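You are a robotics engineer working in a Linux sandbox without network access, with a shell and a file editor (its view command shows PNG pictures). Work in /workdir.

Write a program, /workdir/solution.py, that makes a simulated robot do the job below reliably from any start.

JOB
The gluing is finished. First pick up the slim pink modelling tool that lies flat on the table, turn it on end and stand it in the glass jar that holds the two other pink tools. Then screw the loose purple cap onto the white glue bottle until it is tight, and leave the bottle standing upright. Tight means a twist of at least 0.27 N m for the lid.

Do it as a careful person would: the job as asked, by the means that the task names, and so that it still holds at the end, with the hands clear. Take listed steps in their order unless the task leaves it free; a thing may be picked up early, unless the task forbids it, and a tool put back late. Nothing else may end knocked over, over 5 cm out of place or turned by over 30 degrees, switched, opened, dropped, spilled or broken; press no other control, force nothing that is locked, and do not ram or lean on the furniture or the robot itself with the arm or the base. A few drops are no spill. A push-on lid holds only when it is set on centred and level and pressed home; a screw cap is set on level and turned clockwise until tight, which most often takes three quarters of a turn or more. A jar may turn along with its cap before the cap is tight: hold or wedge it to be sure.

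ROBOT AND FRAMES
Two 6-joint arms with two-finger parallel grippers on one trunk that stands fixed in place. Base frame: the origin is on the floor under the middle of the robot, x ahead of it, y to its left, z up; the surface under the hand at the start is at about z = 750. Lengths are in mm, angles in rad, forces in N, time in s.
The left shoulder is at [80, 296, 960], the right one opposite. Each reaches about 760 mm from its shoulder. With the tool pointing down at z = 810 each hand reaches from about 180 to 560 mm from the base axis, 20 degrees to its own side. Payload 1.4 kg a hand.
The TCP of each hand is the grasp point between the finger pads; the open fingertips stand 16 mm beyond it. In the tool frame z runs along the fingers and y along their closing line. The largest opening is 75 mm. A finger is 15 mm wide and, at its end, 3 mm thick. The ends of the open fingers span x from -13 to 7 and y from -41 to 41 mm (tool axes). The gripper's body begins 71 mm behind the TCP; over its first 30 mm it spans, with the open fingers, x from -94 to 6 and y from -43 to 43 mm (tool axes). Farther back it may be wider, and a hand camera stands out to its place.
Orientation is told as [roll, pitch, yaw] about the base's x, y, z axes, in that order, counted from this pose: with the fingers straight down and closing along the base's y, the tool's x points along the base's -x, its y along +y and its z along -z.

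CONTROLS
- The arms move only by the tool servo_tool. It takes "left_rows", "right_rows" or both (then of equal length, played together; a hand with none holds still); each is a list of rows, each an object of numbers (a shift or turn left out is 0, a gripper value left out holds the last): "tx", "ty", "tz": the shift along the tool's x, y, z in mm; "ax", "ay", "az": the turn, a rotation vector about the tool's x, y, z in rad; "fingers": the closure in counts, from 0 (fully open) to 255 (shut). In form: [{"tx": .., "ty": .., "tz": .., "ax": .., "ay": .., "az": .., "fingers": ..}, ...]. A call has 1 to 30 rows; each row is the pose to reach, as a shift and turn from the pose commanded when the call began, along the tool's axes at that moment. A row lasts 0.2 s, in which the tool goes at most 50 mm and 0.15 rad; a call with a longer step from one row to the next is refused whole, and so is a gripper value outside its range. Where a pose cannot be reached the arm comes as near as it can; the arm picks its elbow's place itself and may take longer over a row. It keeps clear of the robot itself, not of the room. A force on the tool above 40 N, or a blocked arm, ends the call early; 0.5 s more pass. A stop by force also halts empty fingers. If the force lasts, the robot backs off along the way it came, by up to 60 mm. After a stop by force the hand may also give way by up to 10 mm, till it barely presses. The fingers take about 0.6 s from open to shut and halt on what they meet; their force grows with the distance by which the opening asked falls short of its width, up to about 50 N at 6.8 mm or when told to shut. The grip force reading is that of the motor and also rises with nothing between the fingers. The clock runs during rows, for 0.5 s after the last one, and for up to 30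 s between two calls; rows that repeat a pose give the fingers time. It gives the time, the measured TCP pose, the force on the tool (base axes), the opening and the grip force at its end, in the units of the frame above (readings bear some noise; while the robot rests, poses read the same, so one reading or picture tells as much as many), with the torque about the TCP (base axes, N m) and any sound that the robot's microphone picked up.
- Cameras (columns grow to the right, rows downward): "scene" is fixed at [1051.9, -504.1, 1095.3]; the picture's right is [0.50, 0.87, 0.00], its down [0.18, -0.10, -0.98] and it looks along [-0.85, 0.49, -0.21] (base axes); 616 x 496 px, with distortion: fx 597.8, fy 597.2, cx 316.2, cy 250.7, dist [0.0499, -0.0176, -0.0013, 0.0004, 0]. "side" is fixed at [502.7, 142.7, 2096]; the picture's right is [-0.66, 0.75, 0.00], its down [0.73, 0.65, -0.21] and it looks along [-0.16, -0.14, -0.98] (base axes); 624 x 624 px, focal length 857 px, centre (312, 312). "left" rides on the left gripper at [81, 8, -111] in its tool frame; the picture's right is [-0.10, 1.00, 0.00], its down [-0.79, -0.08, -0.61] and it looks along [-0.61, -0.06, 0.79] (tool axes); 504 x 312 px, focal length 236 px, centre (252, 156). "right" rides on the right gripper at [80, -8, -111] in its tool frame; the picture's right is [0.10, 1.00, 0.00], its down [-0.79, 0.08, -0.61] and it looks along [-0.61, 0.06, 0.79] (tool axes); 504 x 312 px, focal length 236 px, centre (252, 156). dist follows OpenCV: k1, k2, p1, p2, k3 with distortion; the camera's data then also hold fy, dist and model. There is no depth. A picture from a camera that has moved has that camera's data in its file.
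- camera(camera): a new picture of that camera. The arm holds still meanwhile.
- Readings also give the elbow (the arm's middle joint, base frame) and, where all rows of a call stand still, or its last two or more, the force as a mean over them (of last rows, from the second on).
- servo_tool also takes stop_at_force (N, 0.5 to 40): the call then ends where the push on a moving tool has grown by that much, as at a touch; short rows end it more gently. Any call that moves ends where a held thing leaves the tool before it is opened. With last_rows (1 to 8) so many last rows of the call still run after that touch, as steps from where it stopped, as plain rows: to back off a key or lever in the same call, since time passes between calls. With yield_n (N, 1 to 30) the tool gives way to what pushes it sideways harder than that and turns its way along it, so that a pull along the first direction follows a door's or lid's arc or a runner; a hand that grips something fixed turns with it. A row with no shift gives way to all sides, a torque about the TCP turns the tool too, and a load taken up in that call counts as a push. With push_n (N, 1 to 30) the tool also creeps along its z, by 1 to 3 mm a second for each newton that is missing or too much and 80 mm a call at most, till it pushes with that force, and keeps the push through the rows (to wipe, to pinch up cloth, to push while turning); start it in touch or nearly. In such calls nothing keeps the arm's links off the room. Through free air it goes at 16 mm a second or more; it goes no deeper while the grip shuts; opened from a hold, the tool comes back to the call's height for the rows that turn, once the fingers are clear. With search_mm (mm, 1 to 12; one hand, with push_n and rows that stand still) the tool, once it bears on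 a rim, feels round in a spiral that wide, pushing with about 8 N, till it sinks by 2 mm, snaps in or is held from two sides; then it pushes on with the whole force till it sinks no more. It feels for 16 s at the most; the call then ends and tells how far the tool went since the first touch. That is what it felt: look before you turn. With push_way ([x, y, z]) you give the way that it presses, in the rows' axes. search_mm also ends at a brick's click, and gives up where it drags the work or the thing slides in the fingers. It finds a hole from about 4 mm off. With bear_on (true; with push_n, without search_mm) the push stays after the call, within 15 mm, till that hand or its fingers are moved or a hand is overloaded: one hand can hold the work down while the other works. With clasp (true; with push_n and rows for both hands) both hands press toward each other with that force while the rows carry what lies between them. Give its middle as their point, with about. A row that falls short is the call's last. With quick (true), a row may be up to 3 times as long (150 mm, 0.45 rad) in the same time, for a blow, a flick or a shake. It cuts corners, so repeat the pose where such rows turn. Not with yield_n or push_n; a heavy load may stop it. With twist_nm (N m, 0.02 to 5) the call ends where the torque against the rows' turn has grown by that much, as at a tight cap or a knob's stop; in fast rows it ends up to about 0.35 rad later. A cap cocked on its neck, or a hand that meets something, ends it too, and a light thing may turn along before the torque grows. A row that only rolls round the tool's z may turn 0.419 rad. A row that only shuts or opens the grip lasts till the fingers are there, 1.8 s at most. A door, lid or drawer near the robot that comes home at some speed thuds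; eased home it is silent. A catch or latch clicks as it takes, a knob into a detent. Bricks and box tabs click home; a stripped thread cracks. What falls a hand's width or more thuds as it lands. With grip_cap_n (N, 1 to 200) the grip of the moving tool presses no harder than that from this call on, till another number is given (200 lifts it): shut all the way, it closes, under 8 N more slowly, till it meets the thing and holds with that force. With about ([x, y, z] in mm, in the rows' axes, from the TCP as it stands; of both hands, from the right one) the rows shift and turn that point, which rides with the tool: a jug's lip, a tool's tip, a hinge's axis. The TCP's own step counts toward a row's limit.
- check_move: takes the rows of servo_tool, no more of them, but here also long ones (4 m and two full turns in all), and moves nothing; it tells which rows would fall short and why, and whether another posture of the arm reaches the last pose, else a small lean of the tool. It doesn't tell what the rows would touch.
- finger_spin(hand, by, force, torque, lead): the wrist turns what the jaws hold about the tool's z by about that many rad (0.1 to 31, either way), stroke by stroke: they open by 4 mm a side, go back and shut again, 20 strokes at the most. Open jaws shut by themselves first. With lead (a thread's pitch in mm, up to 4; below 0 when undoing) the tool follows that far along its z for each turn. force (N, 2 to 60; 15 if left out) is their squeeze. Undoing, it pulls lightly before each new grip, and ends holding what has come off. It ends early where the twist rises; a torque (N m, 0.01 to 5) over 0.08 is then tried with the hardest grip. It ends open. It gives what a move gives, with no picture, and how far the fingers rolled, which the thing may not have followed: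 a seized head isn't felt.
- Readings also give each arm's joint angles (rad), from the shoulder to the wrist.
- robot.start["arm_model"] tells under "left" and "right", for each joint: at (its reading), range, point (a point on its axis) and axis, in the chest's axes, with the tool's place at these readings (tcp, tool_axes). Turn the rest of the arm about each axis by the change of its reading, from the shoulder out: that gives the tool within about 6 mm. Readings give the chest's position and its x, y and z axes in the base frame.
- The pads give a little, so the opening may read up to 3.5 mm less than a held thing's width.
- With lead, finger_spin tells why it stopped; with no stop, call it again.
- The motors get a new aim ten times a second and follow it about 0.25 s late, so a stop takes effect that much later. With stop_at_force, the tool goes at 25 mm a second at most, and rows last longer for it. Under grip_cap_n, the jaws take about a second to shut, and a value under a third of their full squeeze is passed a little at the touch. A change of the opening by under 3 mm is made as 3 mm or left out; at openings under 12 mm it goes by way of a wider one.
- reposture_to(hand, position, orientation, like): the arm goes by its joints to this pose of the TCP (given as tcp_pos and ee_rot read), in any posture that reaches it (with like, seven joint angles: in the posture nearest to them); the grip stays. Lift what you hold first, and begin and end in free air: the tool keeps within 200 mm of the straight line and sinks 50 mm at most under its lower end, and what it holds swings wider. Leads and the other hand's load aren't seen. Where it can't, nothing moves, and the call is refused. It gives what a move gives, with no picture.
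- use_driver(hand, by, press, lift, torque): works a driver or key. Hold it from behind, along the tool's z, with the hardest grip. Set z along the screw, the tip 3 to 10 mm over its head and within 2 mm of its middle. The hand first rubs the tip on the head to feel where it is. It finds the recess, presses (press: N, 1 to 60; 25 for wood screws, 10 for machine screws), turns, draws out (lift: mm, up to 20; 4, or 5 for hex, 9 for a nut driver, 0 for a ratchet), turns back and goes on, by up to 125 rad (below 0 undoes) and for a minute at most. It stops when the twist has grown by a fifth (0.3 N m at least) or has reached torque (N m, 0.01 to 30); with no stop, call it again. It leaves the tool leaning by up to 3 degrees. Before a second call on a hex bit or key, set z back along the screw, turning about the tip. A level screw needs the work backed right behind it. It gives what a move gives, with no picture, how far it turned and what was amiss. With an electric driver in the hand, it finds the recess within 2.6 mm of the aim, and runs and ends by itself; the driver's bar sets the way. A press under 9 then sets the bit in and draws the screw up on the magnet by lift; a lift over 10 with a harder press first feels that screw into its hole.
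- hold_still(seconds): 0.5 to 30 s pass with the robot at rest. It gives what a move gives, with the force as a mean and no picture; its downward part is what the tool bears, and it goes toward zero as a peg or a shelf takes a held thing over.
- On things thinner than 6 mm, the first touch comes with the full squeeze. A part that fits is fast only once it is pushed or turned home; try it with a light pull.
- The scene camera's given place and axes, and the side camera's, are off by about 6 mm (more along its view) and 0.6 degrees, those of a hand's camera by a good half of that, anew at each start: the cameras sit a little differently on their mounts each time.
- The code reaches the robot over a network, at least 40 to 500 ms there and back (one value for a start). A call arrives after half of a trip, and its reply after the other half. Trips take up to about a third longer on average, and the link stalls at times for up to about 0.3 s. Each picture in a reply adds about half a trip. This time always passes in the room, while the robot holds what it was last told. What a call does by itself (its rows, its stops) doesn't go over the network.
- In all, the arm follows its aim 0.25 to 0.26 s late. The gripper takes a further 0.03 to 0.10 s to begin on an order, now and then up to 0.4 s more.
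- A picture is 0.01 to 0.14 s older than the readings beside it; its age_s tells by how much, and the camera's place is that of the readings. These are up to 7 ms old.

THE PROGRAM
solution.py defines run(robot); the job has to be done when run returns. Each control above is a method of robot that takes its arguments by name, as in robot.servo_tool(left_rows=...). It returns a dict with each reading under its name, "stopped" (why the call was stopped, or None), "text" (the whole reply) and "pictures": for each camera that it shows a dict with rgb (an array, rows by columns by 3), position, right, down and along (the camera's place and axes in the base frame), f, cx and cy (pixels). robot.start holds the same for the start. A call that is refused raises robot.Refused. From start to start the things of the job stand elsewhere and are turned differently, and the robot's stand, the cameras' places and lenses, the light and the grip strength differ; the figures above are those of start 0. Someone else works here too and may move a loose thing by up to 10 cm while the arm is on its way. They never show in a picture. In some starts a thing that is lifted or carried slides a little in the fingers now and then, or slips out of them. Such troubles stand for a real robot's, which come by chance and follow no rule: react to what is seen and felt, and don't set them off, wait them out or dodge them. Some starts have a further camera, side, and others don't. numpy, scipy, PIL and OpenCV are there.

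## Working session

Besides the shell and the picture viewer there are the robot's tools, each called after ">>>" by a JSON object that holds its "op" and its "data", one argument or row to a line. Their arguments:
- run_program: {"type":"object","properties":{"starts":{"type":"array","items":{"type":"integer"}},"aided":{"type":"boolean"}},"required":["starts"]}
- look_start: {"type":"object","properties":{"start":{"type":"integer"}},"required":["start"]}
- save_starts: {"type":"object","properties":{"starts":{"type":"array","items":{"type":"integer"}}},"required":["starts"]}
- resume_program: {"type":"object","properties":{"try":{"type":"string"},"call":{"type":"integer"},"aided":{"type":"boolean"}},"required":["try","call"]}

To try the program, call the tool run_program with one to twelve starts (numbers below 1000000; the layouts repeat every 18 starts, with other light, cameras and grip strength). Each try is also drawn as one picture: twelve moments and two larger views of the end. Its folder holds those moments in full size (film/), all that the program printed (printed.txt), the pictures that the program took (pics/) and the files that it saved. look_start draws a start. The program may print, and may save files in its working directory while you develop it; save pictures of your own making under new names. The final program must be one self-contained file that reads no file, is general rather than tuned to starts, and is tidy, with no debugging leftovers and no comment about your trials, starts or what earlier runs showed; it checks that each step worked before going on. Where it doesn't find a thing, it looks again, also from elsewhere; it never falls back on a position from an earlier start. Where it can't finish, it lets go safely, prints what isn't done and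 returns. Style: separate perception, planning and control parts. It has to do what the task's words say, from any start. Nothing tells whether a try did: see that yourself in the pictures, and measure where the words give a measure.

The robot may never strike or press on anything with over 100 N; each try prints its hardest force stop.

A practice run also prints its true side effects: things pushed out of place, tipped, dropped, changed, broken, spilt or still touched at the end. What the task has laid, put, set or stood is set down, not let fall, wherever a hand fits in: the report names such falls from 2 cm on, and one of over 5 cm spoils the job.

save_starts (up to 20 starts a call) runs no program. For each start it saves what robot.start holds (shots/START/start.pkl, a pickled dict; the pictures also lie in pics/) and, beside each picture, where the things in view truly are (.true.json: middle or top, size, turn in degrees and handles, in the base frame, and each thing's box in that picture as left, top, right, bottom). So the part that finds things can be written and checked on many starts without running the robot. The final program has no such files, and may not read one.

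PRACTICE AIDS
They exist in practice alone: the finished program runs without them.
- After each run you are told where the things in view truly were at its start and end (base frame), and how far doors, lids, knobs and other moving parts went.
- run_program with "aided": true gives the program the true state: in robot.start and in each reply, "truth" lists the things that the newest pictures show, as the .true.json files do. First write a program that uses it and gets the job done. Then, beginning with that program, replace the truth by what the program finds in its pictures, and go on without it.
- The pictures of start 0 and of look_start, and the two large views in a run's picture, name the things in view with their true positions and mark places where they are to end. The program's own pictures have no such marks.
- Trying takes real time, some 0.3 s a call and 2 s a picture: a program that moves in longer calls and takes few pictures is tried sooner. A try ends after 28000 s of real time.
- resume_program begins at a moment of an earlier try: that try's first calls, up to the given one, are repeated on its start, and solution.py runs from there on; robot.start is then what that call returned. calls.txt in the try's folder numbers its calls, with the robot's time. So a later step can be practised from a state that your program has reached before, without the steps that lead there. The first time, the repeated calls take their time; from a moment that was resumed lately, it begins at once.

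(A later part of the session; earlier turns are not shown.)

```bash
cd /workdir && cat src/00_head.py src/10_geometry.py src/20_views.py
```

```text
"""Stand the modelling tool in the glass jar, then screw the cap onto the glue bottle."""

from itertools import combinations, product

import cv2
import numpy as np
from scipy import ndimage
from scipy.optimize import least_squares
from scipy.spatial import cKDTree
from scipy.spatial.distance import cdist
from scipy.spatial.transform import Rotation

TABLE_Z = 750.0
CELL = 4.0
MAP_X = np.arange(200.0, 780.0, CELL)
MAP_Y = np.arange(-520.0, 460.0, CELL)
# ---------------------------------------------------------------------------
# Geometry and kinematics
# ---------------------------------------------------------------------------

UP = np.array([0.0, 0.0, 1.0])
POINTING_DOWN = np.diag([-1.0, 1.0, -1.0])
JOINTS = [0, 1, 3, 4, 5, 6]          # the readings that belong to real joints


def unit(v):
    return v / np.linalg.norm(v, axis=-1, keepdims=True)


def heading(angle):
    return np.array([np.cos(angle), np.sin(angle), 0.0])


def azimuth(v):
    return np.arctan2(v[1], v[0])


def wrap(angle):
    return (angle + np.pi) % (2 * np.pi) - np.pi


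def turn(rotvec):
    return cv2.Rodrigues(np.asarray(rotvec, float))[0]


def rotvec(matrix):
    return Rotation.from_matrix(matrix).as_rotvec()


def at_height(point, z):
    return np.array([point[0], point[1], z], float)


def apart(a, b):
    """Distance in plan view."""
    return float(np.hypot(a[0] - b[0], a[1] - b[1]))


def hand_axes(yaw, pitch=0.0, roll=0.0):
    """Hand axes with the body toward `yaw`; pitch swings the fingers that way."""
    return turn(yaw * UP) @ turn([0, -pitch, 0]) @ turn([roll, 0, 0]) @ POINTING_DOWN


def ring(centre, radius, count=48):
    a = np.arange(count) * 2 * np.pi / count
    return centre + radius * np.stack([np.cos(a), np.sin(a), 0 * a], 1)


class Pose:
    """A position and a set of axes."""

    def __init__(self, p, R):
        self.p, self.R = np.array(p, float), np.array(R, float)

    def world(self, local):
        return self.p + np.asarray(local, float) @ self.R.T

    def local(self, world):
        return (np.asarray(world, float) - self.p) @ self.R

    def shifted(self, offset):
        return Pose(self.p + offset, self.R)

    def turned(self, vector, about):
        R = turn(vector)
        return Pose(about + R @ (self.p - about), R @ self.R)

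    def toward(self, other, share):
        return Pose(self.p + share * (other.p - self.p),
                    turn(share * rotvec(other.R @ self.R.T)) @ self.R)

    @staticmethod
    def placing(local, world, R):
        """The pose with axes R that has its point `local` at `world`."""
        return Pose(world - R @ np.asarray(local, float), R)


class Chain:
    """The nominal joint chain of one arm, with closed-form inverse kinematics."""

    def __init__(self, model, chest):
        self.q0 = np.array(model["at"])[JOINTS]
        self.limits = np.array(model["range"])[JOINTS]
        self.points = np.array(model["point"])[JOINTS] + chest
        self.axes = unit(np.array(model["axis"])[JOINTS])
        self.home = Pose(np.array(model["tcp"]) + chest,
                         Rotation.from_matrix(np.array(model["tool_axes"]).T).as_matrix())
        self.base = self.points[0]
        gap = self.points[5] - self.points[4]
        self.wrist = self.home.local(self.points[4] + self.axes[4] * (gap @ self.axes[4]))
        self.out = np.cross(self.axes[1], UP)
        upper, fore = self.points[2] - self.points[1], self.points[3] - self.points[2]
        self.lengths = np.linalg.norm([upper, fore, self.home.world(self.wrist) - self.points[3]], axis=1)
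        self.signs = np.sign([self.axes[0, 2], 1, 1, 1, self.axes[4] @ self.out,
                              self.axes[5] @ self.home.R[:, 2]])
        self.angles0 = self._angles(self.home)[0]

    def links(self, q):
        """Hand pose, joint points and joint axes."""
        R, t, points, axes = np.eye(3), np.zeros(3), [], []
        for point, axis, angle in zip(self.points, self.axes, q - self.q0):
            points.append(R @ point + t)
            axes.append(R @ axis)
            R = R @ turn(axis * angle)
            t = points[-1] - R @ point
        return Pose(R @ self.home.p + t, R @ self.home.R), np.array(points), np.array(axes)

    def forward(self, q):
        return self.links(q)[0]

    def travel(self, a, b):
        """The length in mm of a move in joint space, with turns counted at a lever of 220 mm."""
        poses = [self.forward(q) for q in np.linspace(a, b, 2 + int(abs(a - b).max() / 0.3))]
        return (len(poses) - 1) * max(max(np.linalg.norm(v.p - u.p), 220 * np.linalg.norm(rotvec(u.R.T @ v.R)))
                                      for u, v in zip(poses, poses[1:]))

    def loads(self, q):
        """A measure of the weight that each joint bears."""
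        slopes = np.cumsum(q[..., 1:4] - self.q0[1:4] + self.angles0[1:4], -1)
        return np.sin(slopes) @ [[0, 1, 0, 0, 0, 0], [0, 0.63, 1, 0, 0, 0], [0, 0.2, 0.33, 1, 0, 0]]

    def _angles(self, pose):
        """Geometric joint angles for a pose, and the spare reach in mm."""
        upper, fore, drop = self.lengths
        wrist = pose.world(self.wrist) - self.base
        az = azimuth(wrist)
        out, side = heading(az), heading(az + np.pi / 2)
        z = pose.R[:, 2]
        slope = np.arctan2(z @ out, z[2]) % (2 * np.pi)
        shoulder = self.points[1] - self.base
        r = wrist @ out - drop * np.sin(slope) - shoulder @ self.out
        h = wrist[2] - drop * np.cos(slope) - shoulder[2]
        span = np.hypot(r, h)
        bend = np.arccos(np.clip((span ** 2 - upper ** 2 - fore ** 2) / (2 * upper * fore), -1, 1))
        lift = np.arctan2(r, h) - np.arctan2(fore * np.sin(bend), upper + fore * np.cos(bend))
        motor = (UP * np.sin(slope) - out * np.cos(slope)) @ pose.R
        angles = [az, lift, bend, slope - lift - bend, np.arcsin(np.clip(z @ side, -1, 1)),
                  np.arctan2(motor[1], -motor[0])]
        return np.array(angles), upper + fore - span

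    def inverse(self, pose):
        """Joint angles for a pose, or None beyond the arm's reach."""
        angles, spare = self._angles(pose)
        return self.q0 + self.signs * (angles - self.angles0) if spare > 0 else None


class Arm:
    """An arm with its calibration, which turns joint readings into true poses."""

    # joint offsets, base shift, camera shift, camera turn, sag of the shoulder, elbow and wrist
    MEAN = np.array([0, -.02, -.016, .03, 0, 0, 8, 0, -3, 0, 0, 0, 0, 0, 0, .013, .013, .004], float)
    SPREAD = np.array([.012, .015, .015, .04, .03, .05, 8, 6, 5, 4, 4, 4, .006, .006, .006, .006, .006, .006])

    def __init__(self, name, start, camera):
        self.name = name
        self.chain = Chain(start["arm_model"][name], np.array(start["chest position"]))
        self.params = self.MEAN.copy()
        self.camera, self.table_colour, self.fingertips = camera, None, []

    def offsets(self, q, params):
        """True joint angles minus their readings."""
        return params[:6] + np.r_[0, params[15:18], 0, 0] * self.chain.loads(q)

    def links(self, q, params=None):
        params = self.params if params is None else params
        pose, points, axes = self.chain.links(q + self.offsets(q, params))
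        return pose.shifted(params[6:9]), points + params[6:9], axes

    def pose(self, q, params=None):
        return self.links(q, params)[0]

    def mount(self, params):
        """The camera's pose in the hand's frame."""
        return Pose(self.camera.p + params[9:12], turn(params[12:15]) @ self.camera.R)

    def camera_pose(self, q, params=None):
        params = self.params if params is None else params
        hand, mount = self.pose(q, params), self.mount(params)
        return Pose(hand.world(mount.p), hand.R @ mount.R)

    def fingertip_misses(self, params):
        """How far the camera sees its own fingertips from where it should, in standard errors."""
        mount = self.mount(params)
        local = np.array([mount.local(point) for point, _ in self.fingertips]).reshape(-1, 3)
        seen = np.array([ray[:2] for _, ray in self.fingertips]).reshape(-1, 2)
        return ((local[:, :2] / local[:, 2:] - seen) / 0.0012).ravel()

    def solve(self, pose):
        """Joint readings that give a true pose, or None."""
        q = self.chain.inverse(pose.shifted(-self.params[6:9]))
        return None if q is None else q - self.offsets(q, self.params)

    def slack(self, q):
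        """Least distance to a joint's end in rad; a straight elbow counts as an end."""
        if q is None:
            return -1.0
        limits = self.chain.limits
        return float(min((q - limits[:, 0]).min(), (limits[:, 1] - q).min(), q[2] - 0.45))
# ---------------------------------------------------------------------------
# Perception: pictures from the hands, and calibration of the arms from them
# ---------------------------------------------------------------------------

class View:
    """A hand camera's picture, with the joint readings at which it was taken."""

    def __init__(self, picture, arm, q, gap):
        self.rgb = np.ascontiguousarray(picture["rgb"], np.uint8)
        self.f, self.centre = picture["f"], np.array([picture["cx"], picture["cy"]]) - 0.5
        self.arm, self.q, self.gap = arm, q, gap
        levels = np.log(self.rgb.astype(np.float32) + 8)
        self.logs = np.dstack([levels[..., 0] - levels[..., 1], levels[..., 2] - levels[..., 1], levels.mean(2)])
        self.update()

    def update(self):
        """Take over the arm's present calibration."""
        self.hand, self.camera = self.arm.pose(self.q), self.arm.camera_pose(self.q)
        self.free = self._unobstructed()

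    @property
    def tint(self):
        """Redness, blueness and brightness, counted from those of the table."""
        return self.logs - self.arm.table_colour

    def _unobstructed(self):
        mask = np.ones(self.rgb.shape[:2], np.uint8)
        finger = FINGER[:, :3] + [0, self.gap / 2, 0]
        body = [[x, y, z] for x in (-100, 8) for y in (-48, 48) for z in (-64, -90)]
        parts = [body] + [part * [1, side, 1] for side in (1, -1)
                          for part in (finger[finger[:, 2] > -30], finger[finger[:, 2] < -20])]
        for part in parts:
            outline = cv2.convexHull(np.round(self.project(self.hand.world(part))).astype(np.int32))
            cv2.fillConvexPoly(mask, outline, 0)
        return cv2.erode(mask, np.ones((9, 9), np.uint8))

    def project(self, points):
        local = self.camera.local(points)
        return self.centre + self.f * local[..., :2] / np.maximum(local[..., 2:], 1e-3)

    def directions(self, pixels):
        """Rays through pixels, in the camera's frame."""
        flat = (np.asarray(pixels, float) - self.centre) / self.f
        return np.concatenate([flat, np.ones_like(flat[..., :1])], -1)

    def rays(self, pixels):
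        return unit(self.directions(pixels) @ self.camera.R.T)

    def on_level(self, pixels, z):
        rays = self.rays(pixels)
        return self.camera.p + rays * (z - self.camera.p[2]) / np.minimum(rays[..., 2:], -1e-3)

    def sample(self, image, points):
        """Values of an image at base-frame points, and whether those are in view."""
        pixels = self.project(points).clip(-99, 9999).astype(np.float32)
        shape = pixels.shape[:-1]
        if pixels.ndim != 3:
            pixels = pixels.reshape(-1, shape[-1], 2)
        values = cv2.remap(image, pixels, None, cv2.INTER_LINEAR, borderMode=cv2.BORDER_REPLICATE)
        seen = cv2.remap(self.free, pixels, None, cv2.INTER_NEAREST) > 0
        return values.reshape(shape + image.shape[2:]), seen.reshape(shape)
```

```bash
cd /workdir && cat src/40_control.py src/50_job.py dev.py e7.py
```

```text
# ---------------------------------------------------------------------------
# Control: one arm
# ---------------------------------------------------------------------------

FRICTION = np.array([3, 10, 7, 5, 3, 5]) / 1000      # how far each joint trails its aim, in rad
STIFFNESS = np.array([80, 80, 80, 10, 10, 10.0])     # N m per rad


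class Setback(Exception):
    """A step did not go as planned."""


class Link:
    """The robot, with its latest readings."""

    def __init__(self, robot):
        self.robot, self.readings = robot, dict(robot.start)

    def call(self, control, **arguments):
        try:
            reply = getattr(self.robot, control)(**arguments)
        except self.robot.Refused as refusal:
            raise Setback(f"a call was refused: {refusal}") from refusal
        self.readings.update(reply)
        return reply


def camera_place(picture):
    axes = np.array([picture["right"], picture["down"], picture["along"]]).T
    return Pose(picture["position"], Rotation.from_matrix(axes).as_matrix())


class Hand:
    """Moves one arm in true (calibrated) coordinates and takes its pictures."""

    def __init__(self, link, name):
        self.link, self.name = link, name
        self.command = self.read_pose()
        camera = camera_place(link.robot.start["pictures"][name])
        self.arm = Arm(name, link.robot.start, Pose(self.command.local(camera.p), self.command.R.T @ camera.R))
        self.load = NOTHING                              # spheres of what the fingers hold
        self.contact, self.press = np.zeros(3), 0.0      # where the hand bears down, and how hard

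    def read(self, key):
        return self.link.readings[f"{self.name}_{key}"]

    def read_pose(self):
        return Pose(self.read("tcp_pos"),
                    Rotation.from_euler("xyz", self.read("ee_rot")).as_matrix() @ POINTING_DOWN)

    def _joints(self, nominal):
        q = self.arm.chain.inverse(nominal)
        return np.array(self.read("joint angles"))[JOINTS] if q is None else q

    @property
    def q(self):
        return self._joints(self.read_pose())

    @property
    def aim(self):
        """The joint angles last commanded."""
        return self._joints(self.command)

    @property
    def pose(self):
        return self.arm.pose(self.q)

    @property
    def gap(self):
        return self.read("finger_gap")

    @property
    def body(self):
        return Body(self.arm, self.gap, self.load)

    @property
    def spheres(self):
        return self.body.spheres(self.q)

    def _send(self, poses, gap=None, **options):
        """Play nominal poses as rows."""
        for index in range(0, len(poses), 30):
            batch, rows = poses[index:index + 30], []
            for pose in batch:
                step = np.r_[self.command.local(pose.p), rotvec(self.command.R.T @ pose.R)]
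                rows.append(dict(zip(("tx", "ty", "tz", "ax", "ay", "az"), map(float, step))))
                if gap is not None:
                    rows[-1]["fingers"] = float(np.clip(255 - 3.33 * gap, 0, 255) if gap < 75 else 0)
            reply = self.link.call("servo_tool", **{self.name + "_rows": rows}, **options)
            if reply["stopped"] or "out of reach" in reply["text"]:
                self.command, self.press = self.read_pose(), 0.0
                raise Setback(f"the {self.name} arm stopped: {reply['stopped'] or 'out of reach'}")
            self.command = batch[-1]

    def _strain(self, q, press):
        """How far the aim must lie past the joints for the fingers to press down with a force."""
        pose, points, axes = self.arm.links(q)
        return np.cross(axes, pose.world(self.contact) - points) @ (-press * UP) / 1000 / STIFFNESS

    def follow(self, path, speed=140.0, rest=1, press=0.0, **options):
        """Go through joint angles at up to `speed` mm/s, leading each joint by its friction."""
        chain, q = self.arm.chain, self.q
        corners = np.array([q, *path])
        marks = np.r_[0, np.cumsum([chain.travel(a, b) + 1e-6 for a, b in zip(corners, corners[1:])])]
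        count = max(int(marks[-1] / (0.2 * speed)) + (4 if marks[-1] > 12 else 1), int(abs(press - self.press) / 2))
        pace = np.minimum(np.minimum(np.arange(count) + 1.0, 0.7 * np.arange(count, 0, -1) - 0.3), 2.5)
        lead, poses = self.aim - q - self._strain(q, self.press), []
        load = lead - lead.clip(-FRICTION, FRICTION)
        for share in np.cumsum(pace) / pace.sum():
            previous, q = q, np.array([np.interp(share * marks[-1], marks, joint) for joint in corners.T])
            bias = load * np.exp(-share * marks[-1] / 150)
            lead = (lead + 3 * (q - previous)).clip(bias - FRICTION, bias + FRICTION)
            poses.append(chain.forward(q + lead + self._strain(q, self.press + share * (press - self.press))))
        self.press = press
        self._send(poses + poses[-1:] * rest, **options)

    def line(self, *targets, speed=60.0, **options):
        """Go straight from pose to pose."""
        parts = [straight(self.arm, a, b) for a, b in zip((self.pose,) + targets, targets)]
        if None in parts:
            raise Setback(f"the {self.name} arm does not reach a pose")
        self.follow(sum(parts, []), speed, **options)

    def settle(self, target, within=1.0, **options):
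        """Go straight to a pose and work off what the soft joints leave of the way."""
        for _ in range(5):
            here = self.pose
            if np.linalg.norm(here.p - target.p) < within and np.linalg.norm(rotvec(here.R.T @ target.R)) < 0.012 * within:
                break
            self.line(target, speed=40, **options)

    def travel(self, goal, space, **options):
        """Go to joint angles or to a pose, round everything that is in the way."""
        goal = self.arm.solve(goal) if isinstance(goal, Pose) else goal
        path = None if goal is None else route(self.body, space, self.q, goal)
        if path is None:
            raise Setback(f"the {self.name} arm finds no clear way")
        self.follow(path, 110 if len(self.load) else 140, **options)

    def open(self, gap):
        self.load = NOTHING
        self._send([self.command] * 3, gap=gap)

    def close(self, force):
        self._send([self.command] * 6, gap=0, grip_cap_n=force)

    def look(self):
        picture = self.link.robot.camera(camera=self.name)["pictures"][self.name]
        camera, mount = camera_place(picture), self.arm.camera
        return View(picture, self.arm, self._joints(Pose.placing(mount.p, camera.p, camera.R @ mount.R.T)), self.gap)
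# ---------------------------------------------------------------------------
# The job
# ---------------------------------------------------------------------------

class Bench:
    """Both hands, and what they know of the table."""

    def __init__(self, robot):
        self.link = Link(robot)
        self.left, self.right = Hand(self.link, "left"), Hand(self.link, "right")
        self.scene = None

    def space(self, hand, without=""):
        other = self.left if hand is self.right else self.right
        return Space(self.scene.heights(without), other.spheres)

    def park(self, hand):
        hand.travel(posture(hand.arm, *PARKED), self.space(hand))

    def look_at(self, hand, targets, count):
        """Views of some points from several sides."""
        space, views = self.space(hand), []
        for q in viewpoints(hand.body, space, targets, count):
            hand.travel(q, space, rest=2)
            views.append(hand.look())
        return views


class ToolStep:
    """The right hand stands the modelling tool in the jar; the left hand watches."""

    def __init__(self, bench):
        self.bench, self.hand = bench, bench.right
        self.held = None

    def take(self, grip):
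        """Pick the tool up; gives how far from its place on the map this hand saw it."""
        hand, scene = self.hand, self.bench.scene
        mapped = scene.tool
        hand.travel(grip.pose(mapped, HOVER), self.bench.space(hand), gap=TOOL_GAP)
        for rise in (HOVER, 18):
            hand.settle(grip.pose(scene.tool, rise), 2.5)
            seen, quality = fit_tool([hand.look()], scene.tool, [np.cross(UP, scene.tool.axis)], 10, 15)
            log('tool', quality, seen.centre - scene.tool.centre, np.degrees(azimuth(seen.axis)))
            if quality < 0.8:
                raise Setback("the tool is not where it was")
            scene.tool = seen
        hand.settle(grip.pose(scene.tool, 12), 1.5)
        hand.line(grip.pose(scene.tool, -2), speed=25, rest=2)
        log('down', hand.pose.p - grip.pose(scene.tool).p, hand.read('wrist_force'))
        hand.close(30)
        log('closed', hand.gap, hand.pose.p - grip.pose(scene.tool).p)
        self.held = grip.held(scene.tool)
        hand.load = tool_spheres(self.held)
        hand.line(grip.pose(scene.tool, HOVER))
        return scene.tool.centre - mapped.centre

    def lay(self, grip, place):
        hand = self.hand
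        hand.travel(grip.pose(place, HOVER), self.bench.space(hand))
        hand.settle(grip.pose(place, 15), 2)
        hand.line(grip.pose(place, -1), speed=25, rest=2)
        hand.open(TOOL_GAP)
        self.bench.scene.tool = place
        hand.line(grip.pose(place, HOVER))

    def insert(self):
        bench, hand, scene = self.bench, self.hand, self.bench.scene
        space = bench.space(hand)
        room, (over, down, back) = plan_insertion(hand.arm, space, scene, self.held, jar_slot(scene))
        hand.travel(over, space)
        hand.settle(over, 2)
        rod = self.held.carried(Pose(0 * UP, np.eye(3)), hand.pose)
        views = bench.look_at(bench.left, [scene.jar, rod.centre - 15 * UP], 3)
        rim, quality = fit_jar(views, scene.jar)
        log('jar', room, quality, rim - scene.jar)
        pose = hand.pose
        rod, quality = fit_tool(views, rod, pose.R.T[:0:-1], 18)
        log('rod', quality, pose.local(rod.centre), rod.axis @ pose.R)
        log('was', self.held.centre, self.held.axis)
        self.held, scene.jar = rod.carried(pose, Pose(0 * UP, np.eye(3))), rim
        room, (over, down, back) = plan_insertion(hand.arm, space, scene, self.held, jar_slot(scene))
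        hand.settle(over, 1.5)
        hand.line(down, speed=35, rest=2)
        log('in', room, hand.pose.p - down.p, hand.read('wrist_force'))
        bench.left.look();print(truth('spoon'))
        hand.open(TOOL_GAP + 8)
        hand.line(back)
        bench.left.look();print(truth('spoon'))
        bench.park(hand)
        views = bench.look_at(bench.left, [scene.jar], 2)
import pickle,sys,time
sys.path.insert(0,'/workdir')
LOG=[]
class Rec:
    def __init__(s,robot,start=None):
        s.r=robot;s.start=start or robot.start;s.Refused=robot.Refused
        if not LOG: LOG.append(('start',None,s.start))
    def __getattr__(s,k):
        def f(**kw):
            r=getattr(s.r,k)(**kw);LOG.append((k,kw,r));return r
        return f
def save(): pickle.dump(LOG,open('log.pkl','wb'))
np.set_printoptions(precision=2,suppress=True,linewidth=170)
def log(*a): print(len(LOG)-1,*[round(x,2) if isinstance(x,float) else x.round(2 if abs(x).max()<=1 else 1) if isinstance(x,np.ndarray) else x for x in a])
def resume(robot,d,n,cal):
    """a bench as after the first n calls of run d"""
    import rp
    H0,V0,Lg=rp.replay('/workdir/runs/'+d,n+1);LOG.extend(Lg[:n+1])
    B=Bench(Rec(robot,Lg[0][2]));B.link.readings.update(H0['left'].link.readings);H={'left':B.left,'right':B.right};C=pickle.load(open('/workdir/runs/'+cal+'/cal.pkl','rb'))
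    for k,h in H.items(): h.command=Pose(H0[k].command.p,H0[k].command.R);h.arm.params=C[k]
    V=[View(v.pic,H[v.arm.name].arm,v.q,v.gap) for v in V0];note_table_colour(V[:32])
    S=pickle.load(open('/workdir/runs/'+cal+'/scene.pkl','rb'));B.scene=Scene.__new__(Scene);B.scene.__dict__.update(S.__dict__);B.scene.tool=Rod(S.tool.centre,S.tool.axis)
    return B,V
def truth(*names):
    for k,kw,r in LOG[::-1]:
        if k=='camera':
            return ' '.join(f"{t['name'][:5]}{[int(x) for x in t.get('centre',t.get('top'))]}y{t.get('yaw',0):.0f}t{t.get('tilt')}" for t in r.get('truth',[]) if any(n in t['name'] for n in names))
def which():
    import os
    return int(os.getcwd().split('start')[-1])
def run(robot):
  try:
    d='017_start%d'%which();B,V=resume(robot,d,68,d);T=ToolStep(B)
    for enough in(6,0,-3):
        grip,relay=plan_tool(B.right.arm,B.scene,enough);log(DBG['plan'],grip.__dict__)
        drift=T.take(grip)
        if not relay: break
        T.lay(relay[0],Rod(relay[1].centre+drift,relay[1].axis))
    T.insert();print(truth('tool'))
  finally: save()
```

```bash
cd /workdir && cat src/21_calib.py src/22_things.py
```

```text
PLAN_STEP = 1.25
PLAN = np.stack(np.broadcast_arrays(np.arange(MAP_X[0], MAP_X[-1], PLAN_STEP)[:, None],
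                                    np.arange(MAP_Y[0], MAP_Y[-1], PLAN_STEP), TABLE_Z + 1), -1)


def plan_point(cells):
    """Base-frame points of (column, row) places in a plan view."""
    return PLAN[0, 0] + PLAN_STEP * np.c_[cells[:, 1], cells[:, 0], np.zeros(len(cells))]


def footprint(view, points):
    """How many mm of the table one pixel covers there."""
    reach = np.linalg.norm(points - view.camera.p, axis=-1)
    return view.camera.local(points)[..., 2] * reach / (view.f * (view.camera.p[2] - TABLE_Z))


def plan_view(view):
    """The table's texture as seen from above, and where it is seen sharply enough."""
    values, seen = view.sample(view.logs[..., 2].copy(), PLAN)
    seen &= footprint(view, PLAN) < 3.8
    texture = cv2.GaussianBlur(values, (0, 0), 0.9) - cv2.GaussianBlur(values, (0, 0), 5)
    return texture, cv2.erode(seen.astype(np.uint8), np.ones((15, 15), np.uint8))


def rough_sightings(views):
    """Rows of (spot, view, column, row) for spots that two views share; needs no calibration."""
    sift, found, rows = cv2.SIFT_create(500, contrastThreshold=0.02), [], []
    for texture, seen in map(plan_view, views):
        keys, codes = sift.detectAndCompute((128 + 140 * texture).clip(0, 255).astype(np.uint8), seen)
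        found.append((plan_point(np.array([k.pt for k in keys]).reshape(-1, 2)), codes,
                      np.radians([k.angle for k in keys])))
    for i, j in combinations(range(len(views)), 2):
        (a, codes_a, angles_a), (b, codes_b, angles_b) = found[i], found[j]
        if min(len(a), len(b)) < 3:
            continue
        cost = cdist(codes_a, codes_b)
        cost[(cdist(a, b) > 90) | (abs(wrap(angles_a[:, None] - angles_b)) > 0.5)] = 420
        best, ranked = cost.argmin(1), np.sort(cost, 1)
        mutual = cost.argmin(0)[best] == np.arange(len(a))
        for k in np.flatnonzero(mutual & (ranked[:, 0] < 0.72 * np.minimum(ranked[:, 1], 420))):
            spot = len(rows) // 2
            rows += [(spot, i, *views[i].project(a[k])), (spot, j, *views[j].project(b[best[k]]))]
    return np.array(rows).reshape(-1, 4)


def peak_offset(left, middle, right):
    return 0.5 * (left - right) / (left - 2 * middle + right - 1e-9)


def fine_sightings(views, search, half=6):
    """The same for many views at once, by correlation with their common plan view."""
    textures, masks = map(np.array, zip(*map(plan_view, views)))
    count, edge, rows = masks.sum(0, dtype=int), half + search, []
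    ranked = np.sort(np.where(masks, textures, np.float32(9)), 0)
    common = sum(np.take_along_axis(ranked, k.clip(0)[None], 0)[0] for k in (count // 2, (count - 1) // 2)) / 2
    common[count == 0] = 0
    inner = np.zeros_like(masks[0])
    inner[edge:-edge, edge:-edge] = count[edge:-edge, edge:-edge] >= 2
    corners = cv2.goodFeaturesToTrack(np.tanh(common * 8), 700, 0.002, 8, mask=inner, blockSize=5)
    for spot, (x, y) in enumerate(corners.reshape(-1, 2).astype(int)):
        patch = common[y - half:y + half + 1, x - half:x + half + 1]
        for i in np.flatnonzero(masks[:, y, x]):
            score = cv2.matchTemplate(textures[i, y - edge:y + edge + 1, x - edge:x + edge + 1],
                                      patch, cv2.TM_CCOEFF_NORMED)
            _, top, _, (u, v) = cv2.minMaxLoc(score)
            if top > 0.72 and 0 < u < 2 * search and 0 < v < 2 * search:
                cell = [x + u - search + peak_offset(*score[v, u - 1:u + 2]),
                        y + v - search + peak_offset(*score[v - 1:v + 2, u])]
                rows.append((spot, i, *views[i].project(plan_point(np.array([cell]))[0])))
    return np.array(rows).reshape(-1, 4)


class Bundle:
    """Sightings of spots on or just above the table, and the arms' errors that explain them."""

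    def __init__(self, views, sightings):
        spots = sightings[:, 0].astype(int)
        sightings = sightings[np.bincount(spots)[spots] > 1]
        self.views, self.arms = views, list(dict.fromkeys(view.arm for view in views))
        self.spot = np.unique(sightings[:, 0], return_inverse=True)[1]
        self.view = sightings[:, 1].astype(int)
        self.rays = np.array([views[i].directions(row[2:]) for i, row in zip(self.view, sightings)])
        self.grain = np.array([footprint(views[i], views[i].on_level(row[2:], TABLE_Z))
                               for i, row in zip(self.view, sightings)])
        self.weight, self.flatness = np.ones(len(self.spot)), np.ones(self.spot.max() + 1)

    def _params(self, x):
        return dict(zip(self.arms, Arm.MEAN + Arm.SPREAD * x.reshape(len(self.arms), -1)))

    def _misses(self, x):
        """How far each ray passes its spot in mm, and the spots' heights."""
        params = self._params(x)
        cameras = [view.arm.camera_pose(view.q, params[view.arm]) for view in self.views]
        places = np.array([camera.p for camera in cameras])[self.view]
        rays = np.einsum("nij,nj->ni", np.array([camera.R for camera in cameras])[self.view], self.rays)
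        slopes = rays[:, :2] / np.minimum(rays[:, 2:], -0.05)
        lines = np.c_[places[:, :2] + slopes * (TABLE_Z + 1 - places[:, 2:]), slopes]

        def total(values):
            return np.bincount(self.spot, values * self.weight)

        lines -= (np.array([total(column) for column in lines.T]) / total(1)).T[self.spot]
        hits, slopes = lines[:, :2], lines[:, 2:]
        heights = -total((hits * slopes).sum(1)) / (total((slopes ** 2).sum(1)) + self.flatness)
        return hits + slopes * heights[self.spot, None], heights

    def _residuals(self, x):
        misses, heights = self._misses(x)
        return np.concatenate([(misses * np.sqrt(self.weight)[:, None]).ravel(), heights * np.sqrt(self.flatness), x]
                              + [arm.fingertip_misses(params) for arm, params in self._params(x).items()])

    def adjust(self, noises):
        """Refit with ever less tolerance (in pixels); gives the number of sightings that agree."""
        x = np.concatenate([(arm.params - Arm.MEAN) / Arm.SPREAD for arm in self.arms])
        for noise in noises:
            spread = noise * self.grain
            for _ in range(3):
                misses, heights = self._misses(x)
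                self.weight = 1 / (spread ** 2 + (misses ** 2).sum(1) / 2)
                self.flatness = 0.5 / (4 * noise ** 2 + heights ** 2 * np.where(heights > 0, 2, 0.3))
            x = least_squares(self._residuals, x, max_nfev=2).x
        for arm, params in self._params(x).items():
            arm.params = params
        for view in self.views:
            view.update()
        return int((np.linalg.norm(self._misses(x)[0], axis=1) < 0.7 * self.grain).sum())


def note_table_colour(views):
    """Keep the table's colour as each camera sees it."""
    points, seen_by = PLAN[60:360:8, ::8], {}
    for view in views:
        colours, seen = view.sample(view.logs, points)
        seen_by.setdefault(view.arm, []).append(colours[seen & (footprint(view, points) < 3)])
    for arm, colours in seen_by.items():
        arm.table_colour = np.median(np.vstack(colours), 0)


def note_fingertips(views):
    """Find the tips of the open fingers in the views of one hand."""
    outline = np.array([[-21.7, 0.3, -3], [-8.6, 0.3, 13], [4.7, 0.3, 16], [4.7, 3.1, 16], [7, 5.8, -10]])
    view, light = views[0], np.mean([view.logs[..., 2] for view in views], 0)
    for side in (1, -1):
        points = (outline + [0, np.mean([v.gap for v in views]) / 2, 0]) * [1, side, 1]
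        corners = view.project(view.hand.world(points))
        edges = list(zip(corners, corners[1:], (8, 6, 4, 14)))
        pixels = np.vstack([np.linspace(a, b, 2 * n + 1)[1::2] for a, b, n in edges])
        normals = np.vstack([[side * unit(b - a)[::-1] * [1, -1]] * n for a, b, n in edges])
        shift = np.zeros(2)
        for span in (16, 1.5):
            shifts = shift + np.stack(np.meshgrid(*[np.linspace(-span, span, 33)] * 2), -1).reshape(-1, 1, 2)
            inside, outside = (cv2.remap(light, (shifts + pixels + d * normals).astype(np.float32), None,
                                         cv2.INTER_LINEAR) for d in (-1, 1))
            scores = np.tanh(2 * (outside - inside)).mean(1)
            shift = shifts[scores.argmax(), 0]
        if scores.max() > 0.4:
            view.arm.fingertips.append((points[1], view.directions(corners[1] + shift)))


def calibrate(views):
    """Calibrate the arms from overlapping views of the table; gives the number of good sightings."""
    for arm in {view.arm for view in views if not view.arm.fingertips}:
        note_fingertips([view for view in views if view.arm is arm and view.gap > 73])
    Bundle(views, rough_sightings(views)).adjust((12, 6, 3, 1.5, 1))
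    note_table_colour(views)
    Bundle(views, fine_sightings(views, 5)).adjust((1, 0.5, 0.4))
    return Bundle(views, fine_sightings(views, 4)).adjust((0.4, 0.3, 0.3, 0.3))
# ---------------------------------------------------------------------------
# Perception: the things of the job
# ---------------------------------------------------------------------------

CAP_RADIUS, CAP_HEIGHT = 15.0, 18.0
BOTTLE_RADIUS, BOTTLE_HEIGHT = 27.0, 153.0
BOTTLE_OUTLINE = [(-38, 27), (-28, 22), (-19, 16), (8, 15)]      # height over the mouth, radius
JAR_RADIUS, JAR_RIM_RADIUS, JAR_HEIGHT = 35.0, 30.5, 114.0
TOOL_LENGTH, TOOL_RADIUS = 163.0, 4.2
SEARCH = PLAN[::2, ::2]
SEARCH_STEP = 2 * PLAN_STEP


def ramp(values, zero, one):
    return np.clip((values - zero) / (one - zero), 0, 1)


def purple(view):
    red, blue, light = cv2.split(view.tint)
    return ramp(blue, 0.1, 0.6) * ramp(red, -0.16, -0.03) * ramp(red, 0.45, 0.32) * ramp(light, 0.7, 0.45)


def pink(view):
    red, blue, _ = cv2.split(view.tint)
    return ramp(red, 0.15, 0.35) * ramp(blue, 0.25, 0.5)


def white(view):
    red, _, light = cv2.split(view.tint)
    return ramp(light, -0.1, 0.5) * ramp(red, 0.1, 0.0) * ramp(red, -0.5, -0.35)


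def lightness(view):
    return view.tint[..., 2].copy()


def blueness(view):
    return ramp(view.tint[..., 1], 0.0, 0.6)


def dark_lines(view):
    light = lightness(view)
    return ramp(cv2.morphologyEx(light, cv2.MORPH_BLACKHAT, np.ones((7, 7), np.uint8)), 0.05, 0.7)


def purple_lines(view):
    """Purple stripes on white."""
    red, blue, light = cv2.split(view.tint)
    kernel = np.ones((9, 9), np.uint8)
    return (ramp(cv2.morphologyEx(light, cv2.MORPH_BLACKHAT, kernel), 0.05, 0.6)
            * ramp(cv2.morphologyEx(red + blue, cv2.MORPH_TOPHAT, kernel), 0.05, 0.3) * ramp(blue, 0.1, 0.3))


def level_map(views, feature, height):
    """A feature's mean over the views, on a level at some height over the table."""
    points, total, count = SEARCH + (height - 1) * UP, 0, 0
    for view in views:
        values, seen = view.sample(feature(view), points)
        weight = seen * ramp(footprint(view, SEARCH), 6, 3)
        total, count = total + values * weight, count + weight
    return (total / (count + min(1.5, 0.15 * len(views)))).astype(np.float32)


def ring_mean(values, inner, outer):
    """Mean of a level map over a ring round each of its cells."""
    span = np.arange(-int(outer / SEARCH_STEP) - 1, int(outer / SEARCH_STEP) + 2) * SEARCH_STEP
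    radius = np.hypot(span, span[:, None])
    kernel = ramp(radius, inner - 1.25, inner + 1.25) * ramp(radius, outer + 1.25, outer - 1.25)
    return cv2.filter2D(values, -1, kernel / kernel.sum())


def peak(scores, near=None, within=130.0):
    """The place and value of a level map's greatest value."""
    if near is not None:
        scores = np.where(np.linalg.norm(SEARCH[..., :2] - near[:2], axis=2) < within, scores, -1)
    cell = np.unravel_index(scores.argmax(), scores.shape)
    return at_height(SEARCH[cell], TABLE_Z), float(scores[cell])


def fit_shape(views, marks, start, spans):
    """Shift a shape until it fits the views best; gives its place and the quality of the fit.

    marks(view) lists (image, points, weights): the weighted image values at the points should sum high.
    """
    parts = []
    for view in views:
        distance = np.linalg.norm(view.camera.p - start)
        for image, points, weights in marks(view):
            seen = view.sample(image, start + points)[1].all(0) if points.size else np.zeros(1, bool)
            if seen.any():
                parts.append((view, image, points[:, seen], np.array(weights), (200 / distance) ** 2, seen.mean()))
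    if not parts:
        return start, 0.0
    steps = np.stack(np.meshgrid(*[np.linspace(-s, s, 7 if s else 1) for s in spans]), -1).reshape(-1, 3)
    place = np.array(start, float)
    for scale in (1, 0.4, 0.15, 0.06):
        places, scores = place + scale * steps, 0
        for view, image, points, weights, trust, share in parts:
            values = view.sample(image, places[:, None] + points.reshape(-1, 3))[0]
            scores = scores + trust * share * values.reshape(len(places), len(weights), -1).mean(2) @ weights
        place = places[scores.argmax()]
    return place, float(scores.max() / sum(part[4] * part[5] for part in parts))


def facing(view, centre, count=32):
    """Outward normals round an upright thing, and how far the camera stands out along each."""
    normals = ring(np.zeros(3), 1, count)
    return normals, normals @ (view.camera.p - centre)


def edge_width(view, centre):
    return 1.1 * np.linalg.norm(view.camera.p - centre) / view.f


def fit_cap(views, foot, spans=(6, 6, 0)):
    """The middle of the underside of the upright cap."""
    def marks(view):
        normals, out = facing(view, foot)
        lift, width = np.where(out > CAP_RADIUS, 0, CAP_HEIGHT)[:, None] * UP, edge_width(view, foot)
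        return [(blueness(view), np.array([normals * (CAP_RADIUS + d) + lift for d in (-width, width)]), (1, -1))]
    return fit_shape(views, marks, foot, spans)


def find_cap(views, near=None):
    top = level_map(views, purple, CAP_HEIGHT)
    foot, score = peak(ring_mean(top, -9, CAP_RADIUS - 2) - ring_mean(top, CAP_RADIUS + 8, CAP_RADIUS + 16), near)
    return fit_cap(views, foot)[0] if score > 0.4 else None


def fit_bottle(views, mouth, spans=(6, 6, 6)):
    """The middle of the bottle's open mouth."""
    def marks(view):
        normals, out = facing(view, mouth)
        stripes, light, width = purple_lines(view), lightness(view), edge_width(view, mouth)
        return [(0.6 * light, np.array([normals * (9.8 + d) for d in (-width, width)]), (-1, 1)),
                (stripes, normals[None, out > 14] * 14.3 - 19 * UP, (1,)),
                (stripes, normals[None, out > 60] * BOTTLE_RADIUS - 66 * UP, (1,))]
    return fit_shape(views, marks, mouth, spans)


def find_bottle(views, near=None):
    stripes = (ring_mean(level_map(views, purple_lines, BOTTLE_HEIGHT - 66), BOTTLE_RADIUS - 3, BOTTLE_RADIUS + 3)
               + ring_mean(level_map(views, purple_lines, BOTTLE_HEIGHT - 19), 12, 17))
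    body = ring_mean(level_map(views, white, BOTTLE_HEIGHT - 40), -9, BOTTLE_RADIUS - 5)
    foot, score = peak(stripes * body, near)
    DBG['bottle'] = score, peak(np.where(np.linalg.norm(SEARCH - foot, axis=2) > 30, stripes * body, 0))[1]
    return fit_bottle(views, foot + BOTTLE_HEIGHT * UP)[0] if score > 0.03 else None


def fit_jar(views, rim, spans=(6, 6, 5)):
    """The middle of the jar's rim."""
    def marks(view):
        return [(dark_lines(view), ring(np.zeros(3), JAR_RIM_RADIUS, 48)[None], (1,))]
    return fit_shape(views, marks, rim, spans)


def find_jar(views, near=None):
    lines = level_map(views, dark_lines, JAR_HEIGHT)
    rim = ring_mean(lines, JAR_RIM_RADIUS - 2, JAR_RIM_RADIUS + 2) - ring_mean(lines, 37, 44)
    tools = sum(ring_mean(level_map(views, pink, height) ** 2, -9, JAR_RIM_RADIUS) for height in (70, 95, 120))
    foot, score = peak(rim * np.sqrt(tools.clip(0)), near)
    DBG['jar'] = score, peak(np.where(np.linalg.norm(SEARCH - foot, axis=2) > 12, rim * np.sqrt(tools.clip(0)), 0))[1]
    return fit_jar(views, foot + JAR_HEIGHT * UP)[0] if score > 0.005 else None


class Rod:
    """Where the modelling tool is: its middle, and the direction of its length."""

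    def __init__(self, centre, axis):
        self.centre, self.axis = np.array(centre, float), unit(np.array(axis, float))

    def at(self, along):
        return self.centre + np.multiply.outer(along, self.axis)

    def carried(self, before, after):
        return Rod(after.world(before.local(self.centre)), after.R @ before.R.T @ self.axis)


def rosy(view):
    red, blue, _ = cv2.split(view.tint)
    return ramp(blue + 0.7 * red, 0.08, 0.5) * ramp(red, -0.1, 0.05)


def cross_sections(view, points, axis, offsets):
    """Redness and blueness at offsets across a thin line, less those of its flanks; and where it is in view."""
    image = view.tint[..., :2].clip([-0.15, -0.1], [0.3, 0.4]).astype(np.float32)
    across = unit(np.cross(axis, points.reshape(-1, 3).mean(0) - view.camera.p))
    values, seen = zip(*(view.sample(image, points + offset * across) for offset in (-8, 8, *offsets)))
    return np.array(values[2:]) - (values[0] + values[1]) / 2, np.all(seen[2:], 0)


def tool_parts(along):
    """One on the tool's pink handle, and one on all of it with its white ends."""
    return np.stack([ramp(abs(along), 45, 42), ramp(abs(along), TOOL_LENGTH / 2 + 1, TOOL_LENGTH / 2 - 6)], -1)


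def fit_tool(views, rod, sideways, sway=8.0, slide=20.0):
    """Swing a rod's ends in the `sideways` directions and slide it till it fits; gives it and the fit's quality."""
    trusts = [(200 / np.linalg.norm(view.camera.p - rod.centre)) ** 2 for view in views]
    steps = np.stack(np.meshgrid(*[np.linspace(-sway, sway, 15)] * 2), -1).reshape(-1, 2)
    for scale in (1, 0.35, 0.12):
        along = np.arange(-78.0, 79, 3)
        look = tool_parts(along) @ [[0.17, 0.05], [-0.08, 0.11]]
        for across in sideways:
            points = rod.at(along) + np.multiply.outer(scale * steps @ [0.5 - along / 156, 0.5 + along / 156], across)
            scores = -1e-4 * abs(steps).sum(1)
            for view, trust in zip(views, trusts):
                values, seen = cross_sections(view, points, rod.axis, (-2, 0, 2))
                scores += trust * ((values.mean(0) * look).sum(2) * seen).sum(1)
            best = points[scores.argmax()]
            rod = Rod((best[0] + best[-1]) / 2, best[-1] - best[0])
        along, total, weight = np.arange(-115.0, 116), 0, 1e-6
        for view, trust in zip(views, trusts):
            values, seen = cross_sections(view, rod.at(along)[None], rod.axis, (-3, -1.5, 0, 1.5, 3))
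            total, weight = total + trust * seen.T * ramp(values.max(0)[0], 0.03, 0.11), weight + trust * seen.T
        profile, weight = ndimage.grey_closing(total / weight, (7, 1)), weight.clip(0, 1)
        shifts = np.arange(-slide, slide + 0.1, 0.5)
        misses = (weight * (profile - tool_parts(along - shifts[:, None])) ** 2).sum((1, 2))
        shift = shifts[(misses + 0.003 * shifts ** 2).argmin()]
        rod = Rod(rod.at(shift), rod.axis)
    blank = (weight * (tool_parts(along - shift) ** 2 + profile ** 2)).sum()
    return rod, float((blank - misses.min()) / (blank + 12))


def find_tool(views, near=None):
    """The tool where it lies flat on the table."""
    ridge = cv2.morphologyEx(level_map(views, rosy, TOOL_RADIUS), cv2.MORPH_TOPHAT, np.ones((7, 7), np.uint8))
    span, found = np.arange(-18, 19) * SEARCH_STEP, []
    for angle in np.radians(np.arange(0, 180, 4)):
        along, across = (span[:, None] * np.cos(a) + span * np.sin(a) for a in (angle, angle + np.pi / 2))
        line, flanks = ((abs(along) < 42) * ramp(abs(abs(across) - offset), 3.5, 1) for offset in (0, 10))
        kernel = line / line.sum() - flanks / flanks.sum()
        found.append((*peak(cv2.filter2D(np.sqrt(ridge), -1, kernel), near), angle))
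    foot, score, angle = max(found, key=lambda row: row[1])
    rod, quality = fit_tool(views, Rod(foot + TOOL_RADIUS * UP, heading(angle)), [heading(angle + np.pi / 2)])
    DBG['tool'] = score, max([0]+[r[1] for r in found if apart(r[0], foot) > 50]), quality
    return rod if score > 0.3 and quality > 0.78 else None


DBG={}
```

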